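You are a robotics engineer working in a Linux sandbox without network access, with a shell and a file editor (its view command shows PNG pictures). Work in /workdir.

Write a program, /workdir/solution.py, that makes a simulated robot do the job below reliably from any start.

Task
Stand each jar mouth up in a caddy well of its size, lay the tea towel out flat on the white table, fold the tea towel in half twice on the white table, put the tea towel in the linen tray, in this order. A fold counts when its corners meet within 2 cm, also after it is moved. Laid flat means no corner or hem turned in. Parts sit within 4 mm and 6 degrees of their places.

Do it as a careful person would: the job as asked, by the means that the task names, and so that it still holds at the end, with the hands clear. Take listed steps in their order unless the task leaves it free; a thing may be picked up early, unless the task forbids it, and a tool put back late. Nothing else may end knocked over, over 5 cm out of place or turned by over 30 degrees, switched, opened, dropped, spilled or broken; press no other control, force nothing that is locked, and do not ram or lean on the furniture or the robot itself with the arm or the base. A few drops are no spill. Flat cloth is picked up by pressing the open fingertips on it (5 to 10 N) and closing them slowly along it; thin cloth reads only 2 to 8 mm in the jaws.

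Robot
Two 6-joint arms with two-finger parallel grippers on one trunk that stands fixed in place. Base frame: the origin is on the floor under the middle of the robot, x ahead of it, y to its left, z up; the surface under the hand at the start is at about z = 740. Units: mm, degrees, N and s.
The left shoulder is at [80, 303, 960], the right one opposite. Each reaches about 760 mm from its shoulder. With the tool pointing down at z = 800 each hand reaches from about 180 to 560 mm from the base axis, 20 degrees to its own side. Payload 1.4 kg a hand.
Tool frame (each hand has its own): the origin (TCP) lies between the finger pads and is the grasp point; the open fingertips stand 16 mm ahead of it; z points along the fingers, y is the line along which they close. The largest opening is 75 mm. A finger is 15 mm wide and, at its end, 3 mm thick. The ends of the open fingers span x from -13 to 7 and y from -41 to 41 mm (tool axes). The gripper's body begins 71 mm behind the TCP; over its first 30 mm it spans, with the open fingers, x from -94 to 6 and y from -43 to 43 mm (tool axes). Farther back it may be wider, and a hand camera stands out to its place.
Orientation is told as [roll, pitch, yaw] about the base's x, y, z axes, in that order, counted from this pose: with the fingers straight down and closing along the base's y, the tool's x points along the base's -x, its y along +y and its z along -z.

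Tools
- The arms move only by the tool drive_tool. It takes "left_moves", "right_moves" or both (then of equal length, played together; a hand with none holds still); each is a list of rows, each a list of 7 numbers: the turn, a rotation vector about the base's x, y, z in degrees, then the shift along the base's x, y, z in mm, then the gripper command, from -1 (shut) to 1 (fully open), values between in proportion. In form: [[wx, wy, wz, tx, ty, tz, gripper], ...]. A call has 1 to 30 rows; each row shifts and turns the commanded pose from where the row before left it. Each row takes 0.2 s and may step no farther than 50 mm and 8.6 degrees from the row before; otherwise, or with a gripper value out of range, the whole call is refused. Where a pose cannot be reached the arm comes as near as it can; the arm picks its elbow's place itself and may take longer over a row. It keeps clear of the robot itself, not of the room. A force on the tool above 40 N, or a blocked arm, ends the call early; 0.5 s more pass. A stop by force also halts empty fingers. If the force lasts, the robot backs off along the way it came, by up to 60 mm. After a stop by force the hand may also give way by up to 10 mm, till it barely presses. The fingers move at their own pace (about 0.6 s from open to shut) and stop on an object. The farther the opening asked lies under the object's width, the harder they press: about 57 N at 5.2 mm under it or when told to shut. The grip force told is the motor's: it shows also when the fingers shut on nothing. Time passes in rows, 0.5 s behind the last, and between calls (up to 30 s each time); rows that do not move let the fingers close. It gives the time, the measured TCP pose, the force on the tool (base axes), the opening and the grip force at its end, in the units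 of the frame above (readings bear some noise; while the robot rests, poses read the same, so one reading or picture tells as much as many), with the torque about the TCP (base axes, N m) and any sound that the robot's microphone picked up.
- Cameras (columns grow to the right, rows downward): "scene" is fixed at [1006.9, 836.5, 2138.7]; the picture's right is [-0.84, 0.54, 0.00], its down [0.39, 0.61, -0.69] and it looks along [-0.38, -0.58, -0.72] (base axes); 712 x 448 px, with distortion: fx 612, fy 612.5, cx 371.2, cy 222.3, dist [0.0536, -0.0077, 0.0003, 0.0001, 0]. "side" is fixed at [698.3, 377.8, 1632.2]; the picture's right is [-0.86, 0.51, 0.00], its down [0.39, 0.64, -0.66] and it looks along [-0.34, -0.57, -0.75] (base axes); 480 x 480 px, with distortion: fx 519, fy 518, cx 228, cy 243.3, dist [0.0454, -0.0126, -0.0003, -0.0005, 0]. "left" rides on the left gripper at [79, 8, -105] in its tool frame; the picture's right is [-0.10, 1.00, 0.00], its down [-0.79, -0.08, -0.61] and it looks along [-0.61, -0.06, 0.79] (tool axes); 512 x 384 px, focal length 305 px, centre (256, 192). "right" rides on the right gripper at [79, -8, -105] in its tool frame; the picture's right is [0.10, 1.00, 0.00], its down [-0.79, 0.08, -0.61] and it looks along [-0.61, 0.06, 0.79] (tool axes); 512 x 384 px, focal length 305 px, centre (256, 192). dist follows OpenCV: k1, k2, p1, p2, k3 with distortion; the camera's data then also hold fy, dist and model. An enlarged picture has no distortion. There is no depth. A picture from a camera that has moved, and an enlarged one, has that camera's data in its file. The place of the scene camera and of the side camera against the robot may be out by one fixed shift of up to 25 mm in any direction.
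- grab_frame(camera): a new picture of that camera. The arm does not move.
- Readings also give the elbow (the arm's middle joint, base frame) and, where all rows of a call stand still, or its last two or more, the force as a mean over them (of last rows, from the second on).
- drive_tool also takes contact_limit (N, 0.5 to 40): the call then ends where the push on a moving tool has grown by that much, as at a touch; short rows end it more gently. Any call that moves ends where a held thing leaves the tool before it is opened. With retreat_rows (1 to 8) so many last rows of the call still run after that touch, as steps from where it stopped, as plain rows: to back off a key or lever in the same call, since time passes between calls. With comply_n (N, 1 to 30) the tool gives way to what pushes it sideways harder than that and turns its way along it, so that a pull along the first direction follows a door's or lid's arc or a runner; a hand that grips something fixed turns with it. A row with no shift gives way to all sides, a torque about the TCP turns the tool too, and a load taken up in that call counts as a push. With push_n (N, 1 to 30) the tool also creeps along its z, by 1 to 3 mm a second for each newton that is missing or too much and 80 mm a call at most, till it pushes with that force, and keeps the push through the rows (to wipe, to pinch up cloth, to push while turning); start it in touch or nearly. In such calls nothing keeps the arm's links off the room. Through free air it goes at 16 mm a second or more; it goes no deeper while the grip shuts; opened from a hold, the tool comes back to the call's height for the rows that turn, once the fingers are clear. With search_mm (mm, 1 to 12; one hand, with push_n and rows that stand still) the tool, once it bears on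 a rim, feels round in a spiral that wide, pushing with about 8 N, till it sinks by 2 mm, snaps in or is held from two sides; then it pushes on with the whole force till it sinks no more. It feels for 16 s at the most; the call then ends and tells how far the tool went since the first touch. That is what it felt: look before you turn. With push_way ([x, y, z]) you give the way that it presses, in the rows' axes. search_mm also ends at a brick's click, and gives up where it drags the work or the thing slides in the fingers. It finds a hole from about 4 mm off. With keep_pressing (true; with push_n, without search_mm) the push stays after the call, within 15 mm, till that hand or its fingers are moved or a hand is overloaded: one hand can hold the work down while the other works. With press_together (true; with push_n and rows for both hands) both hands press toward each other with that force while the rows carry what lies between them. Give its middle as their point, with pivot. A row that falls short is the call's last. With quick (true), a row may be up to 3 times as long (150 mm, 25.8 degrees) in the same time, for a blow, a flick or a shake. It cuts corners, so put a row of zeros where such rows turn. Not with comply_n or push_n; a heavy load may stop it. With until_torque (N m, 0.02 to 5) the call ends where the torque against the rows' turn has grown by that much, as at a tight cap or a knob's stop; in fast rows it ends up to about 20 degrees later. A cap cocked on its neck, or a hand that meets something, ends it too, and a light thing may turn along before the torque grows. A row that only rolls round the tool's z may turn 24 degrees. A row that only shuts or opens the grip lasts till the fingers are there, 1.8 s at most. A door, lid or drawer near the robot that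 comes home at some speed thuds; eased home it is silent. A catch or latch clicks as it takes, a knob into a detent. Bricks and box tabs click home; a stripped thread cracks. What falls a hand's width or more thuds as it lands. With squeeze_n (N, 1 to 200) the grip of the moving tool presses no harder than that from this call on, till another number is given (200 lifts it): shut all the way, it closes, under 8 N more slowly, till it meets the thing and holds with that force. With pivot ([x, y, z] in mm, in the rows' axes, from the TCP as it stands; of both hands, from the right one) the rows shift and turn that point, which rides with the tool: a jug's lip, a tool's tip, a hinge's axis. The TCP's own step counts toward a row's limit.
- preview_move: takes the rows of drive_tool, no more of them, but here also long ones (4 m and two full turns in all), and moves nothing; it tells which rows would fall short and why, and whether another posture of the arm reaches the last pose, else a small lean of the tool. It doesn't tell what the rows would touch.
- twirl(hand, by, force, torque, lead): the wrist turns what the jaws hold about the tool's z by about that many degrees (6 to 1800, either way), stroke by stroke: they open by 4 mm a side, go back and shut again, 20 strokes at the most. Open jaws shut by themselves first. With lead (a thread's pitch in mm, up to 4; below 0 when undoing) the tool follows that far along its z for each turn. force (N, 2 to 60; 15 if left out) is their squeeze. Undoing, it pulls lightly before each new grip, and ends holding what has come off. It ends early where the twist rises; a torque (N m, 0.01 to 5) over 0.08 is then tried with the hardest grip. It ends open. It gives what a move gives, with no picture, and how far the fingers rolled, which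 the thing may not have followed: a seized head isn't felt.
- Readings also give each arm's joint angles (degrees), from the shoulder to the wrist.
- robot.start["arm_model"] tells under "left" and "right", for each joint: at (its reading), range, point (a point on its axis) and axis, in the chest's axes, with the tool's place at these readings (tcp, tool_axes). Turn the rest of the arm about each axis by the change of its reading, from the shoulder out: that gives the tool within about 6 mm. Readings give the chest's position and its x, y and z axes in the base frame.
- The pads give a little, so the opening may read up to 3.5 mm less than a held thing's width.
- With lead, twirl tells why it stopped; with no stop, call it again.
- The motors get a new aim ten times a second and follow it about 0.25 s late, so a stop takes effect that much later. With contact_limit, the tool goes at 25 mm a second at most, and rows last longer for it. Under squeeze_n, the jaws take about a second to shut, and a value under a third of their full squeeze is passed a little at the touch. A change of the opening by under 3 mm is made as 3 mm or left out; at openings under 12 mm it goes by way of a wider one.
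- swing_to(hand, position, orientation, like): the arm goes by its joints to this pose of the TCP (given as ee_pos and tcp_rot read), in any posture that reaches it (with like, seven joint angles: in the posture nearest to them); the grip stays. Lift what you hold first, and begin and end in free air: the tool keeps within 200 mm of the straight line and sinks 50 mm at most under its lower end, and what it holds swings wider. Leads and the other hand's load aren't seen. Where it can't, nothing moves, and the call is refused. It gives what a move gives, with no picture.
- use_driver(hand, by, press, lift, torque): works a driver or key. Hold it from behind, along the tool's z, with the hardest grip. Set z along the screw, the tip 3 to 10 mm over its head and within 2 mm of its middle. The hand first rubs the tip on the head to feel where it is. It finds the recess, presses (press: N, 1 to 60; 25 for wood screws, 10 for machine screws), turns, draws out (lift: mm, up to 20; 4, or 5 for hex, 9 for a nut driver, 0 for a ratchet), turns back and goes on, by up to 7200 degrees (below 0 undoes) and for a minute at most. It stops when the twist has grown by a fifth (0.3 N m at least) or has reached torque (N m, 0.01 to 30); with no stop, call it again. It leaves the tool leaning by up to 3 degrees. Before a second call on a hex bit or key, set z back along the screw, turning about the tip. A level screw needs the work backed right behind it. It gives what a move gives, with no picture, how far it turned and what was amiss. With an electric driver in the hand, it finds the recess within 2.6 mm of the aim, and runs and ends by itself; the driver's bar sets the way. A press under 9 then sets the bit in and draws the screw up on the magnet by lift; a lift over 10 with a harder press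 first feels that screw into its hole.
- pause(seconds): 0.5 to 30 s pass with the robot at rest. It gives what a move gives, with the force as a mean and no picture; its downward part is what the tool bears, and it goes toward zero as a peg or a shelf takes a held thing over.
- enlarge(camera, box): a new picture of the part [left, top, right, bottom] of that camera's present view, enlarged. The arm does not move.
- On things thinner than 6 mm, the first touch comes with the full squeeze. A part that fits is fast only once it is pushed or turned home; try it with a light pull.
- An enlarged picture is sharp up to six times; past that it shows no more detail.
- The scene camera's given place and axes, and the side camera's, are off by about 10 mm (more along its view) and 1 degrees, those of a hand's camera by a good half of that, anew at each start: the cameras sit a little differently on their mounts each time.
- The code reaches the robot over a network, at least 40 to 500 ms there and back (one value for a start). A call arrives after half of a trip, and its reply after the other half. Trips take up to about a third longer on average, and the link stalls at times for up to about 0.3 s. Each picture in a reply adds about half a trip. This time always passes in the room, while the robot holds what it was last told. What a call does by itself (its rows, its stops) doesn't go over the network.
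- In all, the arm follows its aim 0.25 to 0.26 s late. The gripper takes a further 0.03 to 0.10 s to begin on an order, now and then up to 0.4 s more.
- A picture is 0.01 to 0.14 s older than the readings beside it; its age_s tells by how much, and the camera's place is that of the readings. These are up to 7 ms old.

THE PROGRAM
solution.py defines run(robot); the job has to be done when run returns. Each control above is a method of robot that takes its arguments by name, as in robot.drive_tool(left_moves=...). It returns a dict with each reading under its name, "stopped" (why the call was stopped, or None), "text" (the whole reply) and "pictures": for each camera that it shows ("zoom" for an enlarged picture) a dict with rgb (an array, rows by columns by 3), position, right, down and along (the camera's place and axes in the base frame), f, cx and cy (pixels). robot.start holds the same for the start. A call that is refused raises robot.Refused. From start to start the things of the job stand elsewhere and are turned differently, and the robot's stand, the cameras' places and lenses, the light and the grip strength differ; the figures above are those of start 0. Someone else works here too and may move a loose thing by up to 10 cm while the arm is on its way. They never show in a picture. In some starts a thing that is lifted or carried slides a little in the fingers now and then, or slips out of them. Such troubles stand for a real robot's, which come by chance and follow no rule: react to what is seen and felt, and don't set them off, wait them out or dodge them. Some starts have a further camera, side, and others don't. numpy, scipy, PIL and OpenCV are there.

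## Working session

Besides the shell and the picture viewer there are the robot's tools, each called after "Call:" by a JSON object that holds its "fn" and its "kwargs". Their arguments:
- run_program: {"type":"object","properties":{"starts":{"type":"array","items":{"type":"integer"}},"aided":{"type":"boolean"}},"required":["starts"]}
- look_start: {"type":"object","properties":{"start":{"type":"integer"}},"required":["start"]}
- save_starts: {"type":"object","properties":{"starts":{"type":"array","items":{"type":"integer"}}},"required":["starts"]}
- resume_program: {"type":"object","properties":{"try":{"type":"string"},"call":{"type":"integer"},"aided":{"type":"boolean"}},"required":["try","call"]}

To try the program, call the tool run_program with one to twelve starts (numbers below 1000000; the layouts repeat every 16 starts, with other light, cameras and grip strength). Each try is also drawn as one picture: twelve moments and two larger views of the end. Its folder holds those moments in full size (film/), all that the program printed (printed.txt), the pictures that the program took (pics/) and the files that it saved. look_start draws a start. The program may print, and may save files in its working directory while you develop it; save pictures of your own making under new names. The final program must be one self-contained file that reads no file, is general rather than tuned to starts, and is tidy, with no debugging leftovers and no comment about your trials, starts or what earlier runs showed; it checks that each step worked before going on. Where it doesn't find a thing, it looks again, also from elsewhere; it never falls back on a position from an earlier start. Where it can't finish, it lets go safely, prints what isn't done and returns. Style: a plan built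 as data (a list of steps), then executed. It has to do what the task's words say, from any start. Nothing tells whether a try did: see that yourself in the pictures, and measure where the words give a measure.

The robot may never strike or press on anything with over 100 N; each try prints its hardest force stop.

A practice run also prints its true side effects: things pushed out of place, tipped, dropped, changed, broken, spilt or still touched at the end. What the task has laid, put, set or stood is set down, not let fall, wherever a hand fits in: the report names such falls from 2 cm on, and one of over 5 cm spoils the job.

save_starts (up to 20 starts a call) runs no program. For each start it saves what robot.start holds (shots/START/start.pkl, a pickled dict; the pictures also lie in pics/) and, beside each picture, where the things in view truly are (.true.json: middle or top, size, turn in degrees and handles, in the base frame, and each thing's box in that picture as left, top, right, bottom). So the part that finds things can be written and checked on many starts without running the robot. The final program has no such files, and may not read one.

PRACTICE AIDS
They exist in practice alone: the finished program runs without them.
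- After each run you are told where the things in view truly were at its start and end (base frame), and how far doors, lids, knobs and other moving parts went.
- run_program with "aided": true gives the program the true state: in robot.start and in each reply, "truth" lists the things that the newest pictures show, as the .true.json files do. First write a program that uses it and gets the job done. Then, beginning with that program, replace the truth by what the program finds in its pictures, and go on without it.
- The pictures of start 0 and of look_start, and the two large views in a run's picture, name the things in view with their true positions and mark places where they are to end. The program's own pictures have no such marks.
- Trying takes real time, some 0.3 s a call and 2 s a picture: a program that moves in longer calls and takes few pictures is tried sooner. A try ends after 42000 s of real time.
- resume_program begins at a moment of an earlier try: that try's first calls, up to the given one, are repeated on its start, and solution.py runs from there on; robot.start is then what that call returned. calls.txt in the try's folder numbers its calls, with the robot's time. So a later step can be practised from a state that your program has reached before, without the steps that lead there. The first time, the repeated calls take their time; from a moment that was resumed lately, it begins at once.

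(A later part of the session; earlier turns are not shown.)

Call:
{"fn": "resume_program", "kwargs": {"try": "026_start1", "call": 325, "aided": true}}

```text
start 1: the program ran to its end; ended at 794 s after 40 calls; force stops 0; side effects: none; picture: runs/035_start1/film.png
truly, at the start (base frame, mm): jar caddy middle [563.0, 397.0, 757.0], turned -108.0 degrees; small washed jar middle [315.0, 358.0, 773.0], turned 122.0 degrees; small washed jar middle [332.0, 94.0, 773.0], turned -70.0 degrees; large washed jar middle [498.0, 188.0, 787.0], turned 0.0 degrees; large washed jar middle [415.0, 139.0, 787.0], turned -31.0 degrees; tea towel middle [500.0, -30.0, 761.0], its own corners [[495.0, -18.0, 745.0], [471.0, -165.0, 755.0], [515.0, -67.0, 799.0], [549.0, 115.0, 741.0]], 24% lying open; white table top [542.0, -35.0, 740.0], turned 90.0 degrees; tray top [442.0, -355.0, 744.0], turned -90.0 degrees; linen tray middle [442.0, -355.0, 752.0], turned -90.0 degrees
truly, at the end (base frame, mm): jar caddy middle [559.0, 400.0, 757.0], turned -108.0 degrees; small washed jar middle [512.0, 415.0, 783.0], turned 52.0 degrees; small washed jar middle [453.0, 433.0, 783.0], turned -5.0 degrees; large washed jar middle [581.0, 392.0, 797.0], turned 5.0 degrees; large washed jar middle [655.0, 369.0, 797.0], turned -1.0 degrees; tea towel middle [466.0, 111.0, 749.0], its own corners [[434.0, 150.0, 741.0], [462.0, 221.0, 741.0], [492.0, 252.0, 741.0], [354.0, 187.0, 742.0]], 33% lying open; white table top [542.0, -35.0, 740.0], turned 90.0 degrees; tray top [442.0, -355.0, 744.0], turned -90.0 degrees; linen tray middle [442.0, -355.0, 752.0], turned -90.0 degrees; pipe lamp leaflet middle [537.0, -250.0, 543.0], turned -90.0 degrees
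```

```bash
cd /workdir; dev/r.sh | tail -11
```

```text
[12 723s] slide c2.9 gap37 l [417 115]>[598 110] r [ 558 -128]>[329 -2]
[18 744s] slid [[-6 6 62] [ 5 -3 70]] [[617 131 1] [620 139 2] [309 155 2] [304 147 1]] [8 9 313 311 309 316] 0.5 761.0 [13.7 0.0 14.0 0.0]
[19 744s] c3.5 gap33 r [450 -28]>[491 27] l [458 124]>[579 180]
[24 766s] pressed [l np.float640.4 [459.3 125.3 -0.2] [-2 2 11] 74.9 0.0 r np.float64-0.0 [450 -27.3 -0.1] [ 3 2 14] 74.9 0.0]
[25 774s] shut [l np.float64-0.3 [462.4 122.3 -0.3] [-3 1 12] 8.2 44.9 r np.float64-0.9 [453.6 -29.6 -0.8] [ 0 1 12] 5.1 8.7] [[597 122 1] [600 127 2] [353 157 1] [335 148 4]] [5 20 263 249 246 266] 0.42 769.0 [8.2 44.9 
[25 774s] closed [l np.float64-0.3 [462.4 122.3 -0.3] [-3 1 12] 8.2 44.9 r np.float64-0.9 [453.6 -29.6 -0.8] [ 0 1 12] 5.1 8.7] [[597 122 1] [600 127 2] [353 157 1] [335 148 4]] [5 20 263 249 246 266] 0.42 769.0 [8.2 44.
[29 781s] top [[368 191 1] [333 295 20] [353 336 36] [338 248 7]] [111 94 65 48 150 48] 0.13 914.0 [7.8 41.6 3.1 59.8]
[32 784s] touch [[368 189 1] [355 281 1] [378 316 1] [336 246 1]] [93 81 66 41 127 40] 0.15 882.0 [7.8 41.9 3.1 59.4]
[35 789s] laid [[434 158 1] [464 229 3] [495 259 1] [355 191 1]] [76 155 85 43 118 114] 0.29 784.0 [7.8 41.7 3.1 60.0]
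[37 794s] released [[435 158 1] [462 230 1] [491 261 1] [354 194 2]] [76 152 88 43 117 113] 0.33 778.0 [74.5 0.1 74.5 0.1]
[40 794s] END maxrss 282
```

View /workdir/view/a.png

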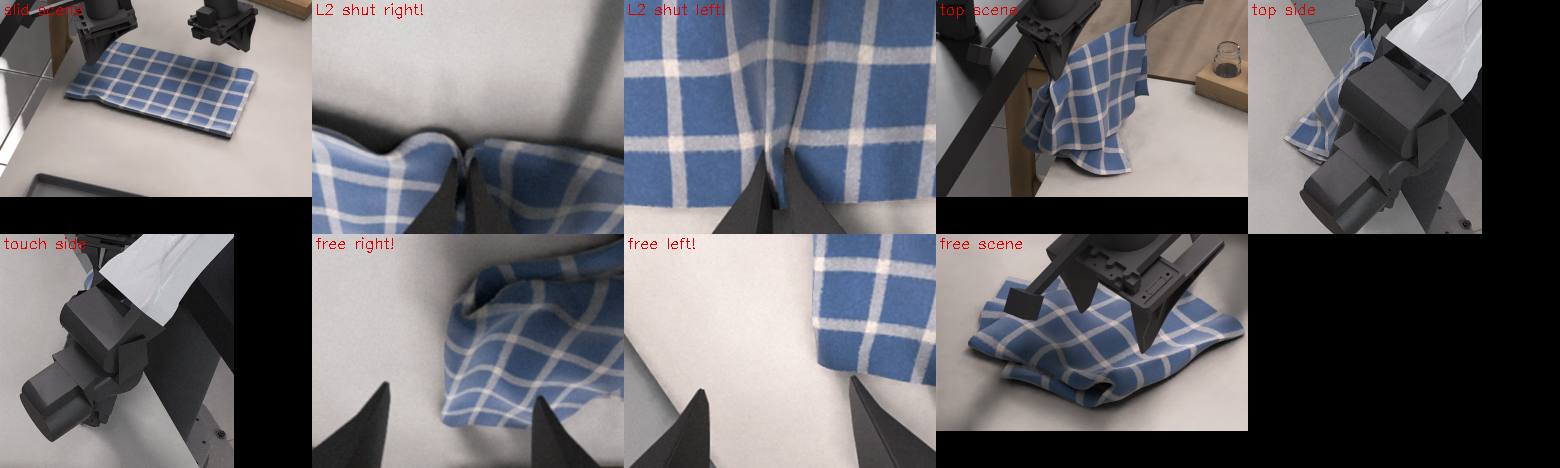

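```bash
cd /workdir
cat > /tmp/e.py <<'E'
import sys; sys.path.insert(0,'/workdir/dev')
from ed import *
between('72_towel_haul.py','    def gather(self, arms):','    def pinch(self):','''    def gather(self, arms):
        """Closes pressed fingers slowly along the cloth, then eases them off the table and shuts them on the loop."""
        rig, kind, aims = self.rig, self.kind, {}
        openings = np.linspace(kind.opening, kind.loop, 5)
        for pull in self.pulls:
            arm, line = pull.arm, at_height(pull.arm.pose[1][:, 1], 0.0)
            inward = arm.shift_tip(arm.joints, -kind.lead * line * (line @ heading(pull.outward[0]))) - arm.joints
            aims[arm] = arm.aim + np.outer(np.minimum(1.5 - 1.2 * openings / kind.opening, 1), inward)
        with suppress(Slip):
            rig.send({arm: aims[arm] for arm in arms}, openings)
        with suppress(Slip):
            if kind.easing:
                rig.follow({arm: [arm.shift_tip(arm.joints, kind.easing * UP)] for arm in arms})
        for _ in range(3):
            with suppress(Slip):
                return rig.set_jaws(dict.fromkeys(arms, 0.0))

''')
sub('72_towel_haul.py',('''    bulk: float = 1.4
''','''    bulk: float = 1.4
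    loop: float = 20.0
    easing: float = 0.0
'''))
E
python3 /tmp/e.py
cat > dev/x_r.py <<'E'
def experiment(robot):
    st=restore(robot,'/workdir/runs/026_start1/t325.pk'); L,R=st.arms
    f=FIRST_FOLD_PINCH; f.opening,f.easing=60,2
    fold1(st); slide(st,true_halved(st))
    k=SECOND_FOLD_PINCH; k.force,k.drag,k.opening,k.easing=8,140,75,2
    h=best_haul(st,folds(st,true_halved(st),k)); say(show_haul(h))
    def pinch(arms):
        h.gather(arms)
        for n in range(2):
            thick=[a for a in arms if a.width>6.5]
            if thick: tell(st,'thick',cants(st)); st.rig.set_jaws(dict.fromkeys(thick,18)); st.rig.set_jaws(dict.fromkeys(thick,0))
    show_run(st,h,'L2',pinch=pinch)
E
python3 build.py x_r.py
```

```text
3035 lines
```

Call:
{"fn": "resume_program", "kwargs": {"try": "026_start1", "call": 325, "aided": true}}

```text
start 1: the program ran to its end; ended at 802 s after 44 calls; force stops 0; side effects: none; picture: runs/036_start1/film.png
truly, at the start (base frame, mm): jar caddy middle [563.0, 397.0, 757.0], turned -108.0 degrees; small washed jar middle [315.0, 358.0, 773.0], turned 122.0 degrees; small washed jar middle [332.0, 94.0, 773.0], turned -70.0 degrees; large washed jar middle [498.0, 188.0, 787.0], turned 0.0 degrees; large washed jar middle [415.0, 139.0, 787.0], turned -31.0 degrees; tea towel middle [500.0, -30.0, 761.0], its own corners [[495.0, -18.0, 745.0], [471.0, -165.0, 755.0], [515.0, -67.0, 799.0], [549.0, 115.0, 741.0]], 24% lying open; white table top [542.0, -35.0, 740.0], turned 90.0 degrees; tray top [442.0, -355.0, 744.0], turned -90.0 degrees; linen tray middle [442.0, -355.0, 752.0], turned -90.0 degrees
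truly, at the end (base frame, mm): jar caddy middle [559.0, 400.0, 757.0], turned -108.0 degrees; small washed jar middle [512.0, 415.0, 783.0], turned 52.0 degrees; small washed jar middle [453.0, 433.0, 783.0], turned -5.0 degrees; large washed jar middle [581.0, 392.0, 797.0], turned 5.0 degrees; large washed jar middle [655.0, 369.0, 797.0], turned -1.0 degrees; tea towel middle [489.0, 115.0, 746.0], its own corners [[430.0, 219.0, 741.0], [478.0, 226.0, 742.0], [480.0, 237.0, 743.0], [475.0, 231.0, 744.0]], 27% lying open; white table top [542.0, -35.0, 740.0], turned 90.0 degrees; tray top [442.0, -355.0, 744.0], turned -90.0 degrees; linen tray middle [442.0, -355.0, 752.0], turned -90.0 degrees
```

```bash
cd /workdir; dev/r.sh
```

```text
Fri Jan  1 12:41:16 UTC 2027
runs/036_start1/
[0 0s] c1.3 gap75 r [ 441 -127]>[ 565 -136] l [462 145]>[565 164]
[9 704s] pinched [[-2 2 1] [-4 2 -1]] [[617 170 7] [284 176 1] [264 -132 1] [621 -145 2]] [332 357 315 307 463 465] 0.88 758.0 [2.3 29.5 2.3 22.6]
[14 720s] fold1 [[405 180 1] [386 170 1] [389 -141 2] [394 -136 1]] [22 7 316 311 321 306] 0.51 761.0 [60.5 0.2 60.5 0.1]
[14 720s] slide c2.9 gap58 l [420 135]>[594 110] r [ 557 -101]>[333 -3]
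[21 744s] slid [[-4 4 64] [ 7 -3 72]] [[628 123 1] [620 142 1] [312 155 2] [317 149 1]] [20 7 312 308 318 303] 0.51 757.0 [13.7 0.1 14.0 0.1]
[22 744s] c3.5 gap33 r [455 -29]>[490 28] l [465 124]>[578 180]
[27 766s] pressed [l np.float640.7 [465 124.1 -0.4] [-4 2 13] 74.9 0.1 r np.float640.1 [455.3 -27.7 -0.7] [ 2 1 13] 74.9 0.0]
[30 782s] closed [l np.float640.1 [470.2 119.5 5.2] [-0 1 -0] 4.3 13.2 r np.float64-0.5 [456.3 -25.5 3.7] [ 1 -0 0] 3.5 21.0] [[617 95 1] [608 117 1] [354 149 2] [354 145 1]] [23 4 268 256 269 256] 0.41 772.0 [4.3 13.2 3
[34 789s] top [[360 264 1] [363 299 23] [339 327 31] [331 323 27]] [41 9 71 38 73 40] 0.1 912.0 [4.3 12.6 3.5 20.3]
[37 792s] touch [[367 261 1] [366 294 3] [354 313 3] [347 307 1]] [33 9 51 23 54 23] 0.12 881.0 [4.3 12.9 3.5 19.6]
[39 796s] laid [[431 228 1] [480 235 2] [484 246 3] [477 240 4]] [49 9 47 11 55 6] 0.24 782.0 [4.3 12.3 3.5 19.6]
[41 801s] released [[430 227 1] [478 235 2] [480 246 3] [475 240 4]] [48 7 46 11 53 6] 0.27 781.0 [74.9 0.0 74.9 0.0]
[44 801s] END maxrss 282
```

View /workdir/view/a.png

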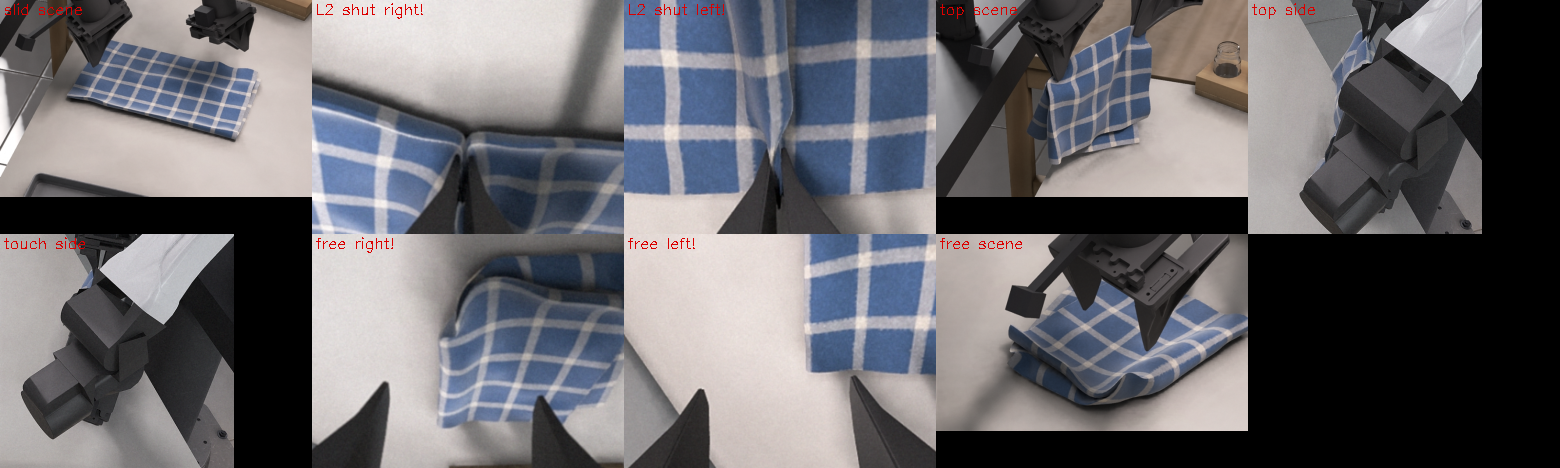

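```bash
cd /workdir
sed -i 's/f.opening,f.easing=60,2/f.opening=42/; s/k.force,k.drag,k.opening,k.easing=8,140,75,2/k.force,k.drag,k.opening,k.easing,k.loop=8,140,72,0.3,34/' dev/x_r.py; sed -i 's/(0.35 \* kind.opening if is_fold else GRIP_INWARD)/(18 if is_fold else GRIP_INWARD)/' src/74_towel_steps.py; python3 build.py x_r.py
```

```text
3035 lines
```

Call:
{"fn": "resume_program", "kwargs": {"try": "026_start1", "call": 325, "aided": true}}

```text
start 1: the program ran to its end; ended at 793 s after 45 calls; force stops 0; side effects: none; picture: runs/037_start1/film.png
truly, at the start (base frame, mm): jar caddy middle [563.0, 397.0, 757.0], turned -108.0 degrees; small washed jar middle [315.0, 358.0, 773.0], turned 122.0 degrees; small washed jar middle [332.0, 94.0, 773.0], turned -70.0 degrees; large washed jar middle [498.0, 188.0, 787.0], turned 0.0 degrees; large washed jar middle [415.0, 139.0, 787.0], turned -31.0 degrees; tea towel middle [500.0, -30.0, 761.0], its own corners [[495.0, -18.0, 745.0], [471.0, -165.0, 755.0], [515.0, -67.0, 799.0], [549.0, 115.0, 741.0]], 24% lying open; white table top [542.0, -35.0, 740.0], turned 90.0 degrees; tray top [442.0, -355.0, 744.0], turned -90.0 degrees; linen tray middle [442.0, -355.0, 752.0], turned -90.0 degrees
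truly, at the end (base frame, mm): jar caddy middle [559.0, 400.0, 757.0], turned -108.0 degrees; small washed jar middle [512.0, 415.0, 783.0], turned 52.0 degrees; small washed jar middle [453.0, 433.0, 783.0], turned -5.0 degrees; large washed jar middle [581.0, 392.0, 797.0], turned 5.0 degrees; large washed jar middle [655.0, 369.0, 797.0], turned -1.0 degrees; tea towel middle [507.0, 128.0, 745.0], its own corners [[386.0, 115.0, 742.0], [385.0, 117.0, 742.0], [405.0, 80.0, 744.0], [390.0, 115.0, 741.0]], 28% lying open; white table top [542.0, -35.0, 740.0], turned 90.0 degrees; tray top [442.0, -355.0, 744.0], turned -90.0 degrees; linen tray middle [442.0, -355.0, 752.0], turned -90.0 degrees; pipe lamp leaflet middle [537.0, -250.0, 543.0], turned -90.0 degrees
```

```bash
cd /workdir; dev/r.sh
```

```text
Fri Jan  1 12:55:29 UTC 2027
runs/037_start1/
[0 0s] c1.3 gap74 r [ 441 -127]>[ 565 -136] l [462 145]>[565 164]
[8 703s] pinched [[-0 1 -1] [ 0 1 -4]] [[643 150 6] [286 177 1] [264 -133 1] [619 -164 2]] [357 355 315 310 472 476] 0.91 758.0 [2.7 13.7 2.7 13.7]
[13 719s] fold1 [[393 169 1] [386 167 1] [390 -140 2] [397 -147 2]] [7 9 316 307 309 314] 0.5 755.0 [41.7 0.1 41.7 0.0]
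[13 719s] slide c2.7 gap55 l [554 131]>[336 -8] r [ 418 -104]>[ 594 -123]
[20 742s] slid [[ 4 3 67] [-7 -1 66]] [[317 -162 1] [320 -169 1] [624 -150 3] [630 -146 2]] [7 7 314 305 308 311] 0.5 753.0 [13.7 0.0 13.7 0.1]
[21 742s] c6.0 gap28 r [ 469 -139]>[490 28] l [460 14]>[578 180]
[27 765s] pressed [l np.float64-0.8 [461.1 14.2 -1.4] [ 1 0 15] 71.8 0.1 r np.float640.4 [ 468.5 -137.2 -0.4] [-1 1 12] 72.2 0.1]
[30 770s] closed [l np.float64-0.3 [463.8 8.1 1.5] [ 2 -0 6] 3.1 59.8 r np.float64-0.8 [ 474 -138.3 1. ] [-0 1 4] 4.3 60.6] [[346 -168 1] [348 -172 2] [597 -147 2] [612 -139 3]] [4 16 268 250 252 266] 0.43 769.0 [3.1 59.
[34 778s] top [[259 180 12] [255 183 23] [271 158 35] [277 171 15]] [12 24 20 31 33 26] 0.08 920.0 [3.1 59.4 4.3 60.0]
[37 781s] touch [[260 180 2] [255 186 1] [303 139 1] [265 179 1]] [7 55 5 67 59 12] 0.1 888.0 [3.1 60.2 4.3 59.7]
[40 787s] laid [[384 122 2] [384 124 2] [405 87 2] [389 122 1]] [2 38 5 42 40 5] 0.22 788.0 [2.7 60.1 4.3 59.9]
[42 792s] released [[387 123 2] [386 125 2] [407 88 4] [391 123 1]] [2 38 4 42 39 5] 0.28 768.0 [71.8 0.1 72.5 0.1]
[45 792s] END maxrss 282
```

View /workdir/view/a.png

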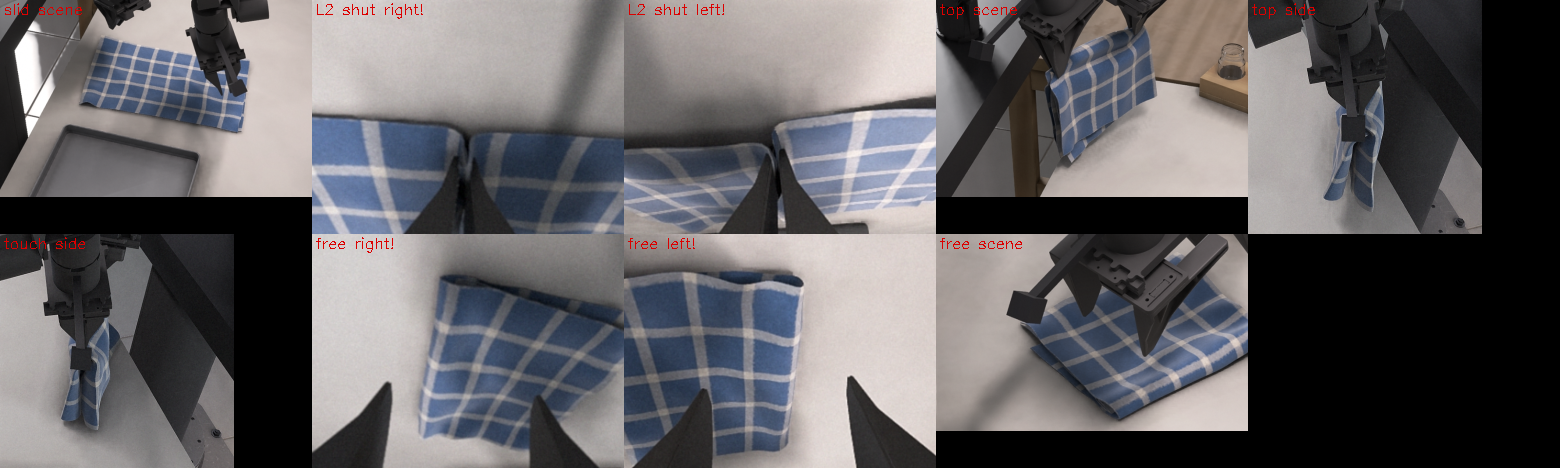

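```bash
cd /workdir
cat > /tmp/e.py <<'E'
import sys; sys.path.insert(0,'/workdir/dev')
from ed import *
sub('74_towel_steps.py',('[0.78, 0.48, 0.15, 0]','[0.78, 0.45, 0.04, 0]'),('[1, 0.94, 0.6, 0.3, 0.08, 0]','[1, 0.94, 0.6, 0.32, 0.1, 0]'))
E
python3 /tmp/e.py
sed -i 's/f.opening=42/f.opening,f.drop=42,6/; s/k.force,k.drag,k.opening,k.easing,k.loop=8,140,72,0.3,34/k.force,k.drag,k.opening,k.easing,k.loop,k.drop=8,140,72,7,36,6/' dev/x_r.py; python3 build.py x_r.py
```

```text
3035 lines
```

Call:
{"fn": "resume_program", "kwargs": {"try": "026_start1", "call": 325, "aided": true}}

```text
start 1: the program ran to its end; ended at 777 s after 44 calls; force stops 0; side effects: none; picture: runs/038_start1/film.png
truly, at the start (base frame, mm): jar caddy middle [563.0, 397.0, 757.0], turned -108.0 degrees; small washed jar middle [315.0, 358.0, 773.0], turned 122.0 degrees; small washed jar middle [332.0, 94.0, 773.0], turned -70.0 degrees; large washed jar middle [498.0, 188.0, 787.0], turned 0.0 degrees; large washed jar middle [415.0, 139.0, 787.0], turned -31.0 degrees; tea towel middle [500.0, -30.0, 761.0], its own corners [[495.0, -18.0, 745.0], [471.0, -165.0, 755.0], [515.0, -67.0, 799.0], [549.0, 115.0, 741.0]], 24% lying open; white table top [542.0, -35.0, 740.0], turned 90.0 degrees; tray top [442.0, -355.0, 744.0], turned -90.0 degrees; linen tray middle [442.0, -355.0, 752.0], turned -90.0 degrees
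truly, at the end (base frame, mm): jar caddy middle [559.0, 400.0, 757.0], turned -108.0 degrees; small washed jar middle [512.0, 415.0, 783.0], turned 52.0 degrees; small washed jar middle [453.0, 433.0, 783.0], turned -5.0 degrees; large washed jar middle [581.0, 392.0, 797.0], turned 5.0 degrees; large washed jar middle [655.0, 369.0, 797.0], turned -1.0 degrees; tea towel middle [492.0, 125.0, 747.0], its own corners [[475.0, 232.0, 742.0], [485.0, 229.0, 741.0], [493.0, 249.0, 742.0], [470.0, 250.0, 743.0]], 27% lying open; white table top [542.0, -35.0, 740.0], turned 90.0 degrees; tray top [442.0, -355.0, 744.0], turned -90.0 degrees; linen tray middle [442.0, -355.0, 752.0], turned -90.0 degrees; pipe lamp leaflet middle [537.0, -250.0, 543.0], turned -90.0 degrees
```

```bash
cd /workdir; dev/r.sh
```

```text
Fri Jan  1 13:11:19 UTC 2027
runs/038_start1/
[0 0s] c1.3 gap74 r [ 441 -127]>[ 565 -136] l [462 145]>[565 164]
[8 693s] pinched [[ 1 -1 -1] [-1 1 -3]] [[643 151 7] [285 176 1] [268 -135 1] [620 -162 1]] [358 352 314 310 471 475] 0.91 757.0 [2.0 60.6 2.3 60.3]
[13 709s] fold1 [[392 170 1] [386 172 3] [383 -138 3] [392 -146 1]] [6 12 316 310 308 318] 0.5 759.0 [42.1 0.0 42.1 0.1]
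[13 709s] slide c2.9 gap59 l [413 134]>[596 110] r [ 552 -106]>[331 -2]
[20 730s] slid [[-9 7 60] [ 7 -3 71]] [[617 135 1] [621 140 1] [312 157 2] [305 150 1]] [6 9 312 309 306 316] 0.49 761.0 [14.0 0.0 14.0 0.1]
[21 730s] c3.7 gap33 r [452 -26]>[490 27] l [460 127]>[578 180]
[26 750s] pressed [l np.float640.5 [458.1 128.6 0.1] [-3 2 14] 71.8 0.0 r np.float640.2 [451.4 -26.2 -0.5] [ 1 2 11] 71.8 0.0]
[29 756s] closed [l np.float641.3 [455.6 126.8 5.2] [ 2 -0 -0] 3.5 59.6 r np.float64-0.4 [453.3 -23.7 17. ] [-1 -1 -1] 2.7 56.8] [[591 132 1] [592 134 2] [338 150 1] [320 138 5]] [2 21 271 254 253 272] 0.4 782.0 [3.5 59.
[33 763s] top [[338 309 19] [344 310 28] [334 340 38] [323 330 17]] [10 26 25 32 36 31] 0.09 920.0 [3.5 59.5 2.7 56.5]
[36 766s] touch [[347 301 1] [366 292 1] [366 321 5] [339 321 1]] [21 27 21 29 27 40] 0.13 888.0 [3.5 60.1 2.7 56.6]
[39 771s] laid [[475 239 2] [486 236 1] [495 254 2] [469 256 1]] [11 26 17 20 25 25] 0.24 786.0 [3.5 59.5 2.7 56.5]
[41 776s] released [[475 241 2] [485 238 1] [492 258 2] [469 259 3]] [10 23 18 21 24 25] 0.27 776.0 [71.8 0.0 71.8 0.1]
[44 776s] END maxrss 282
```

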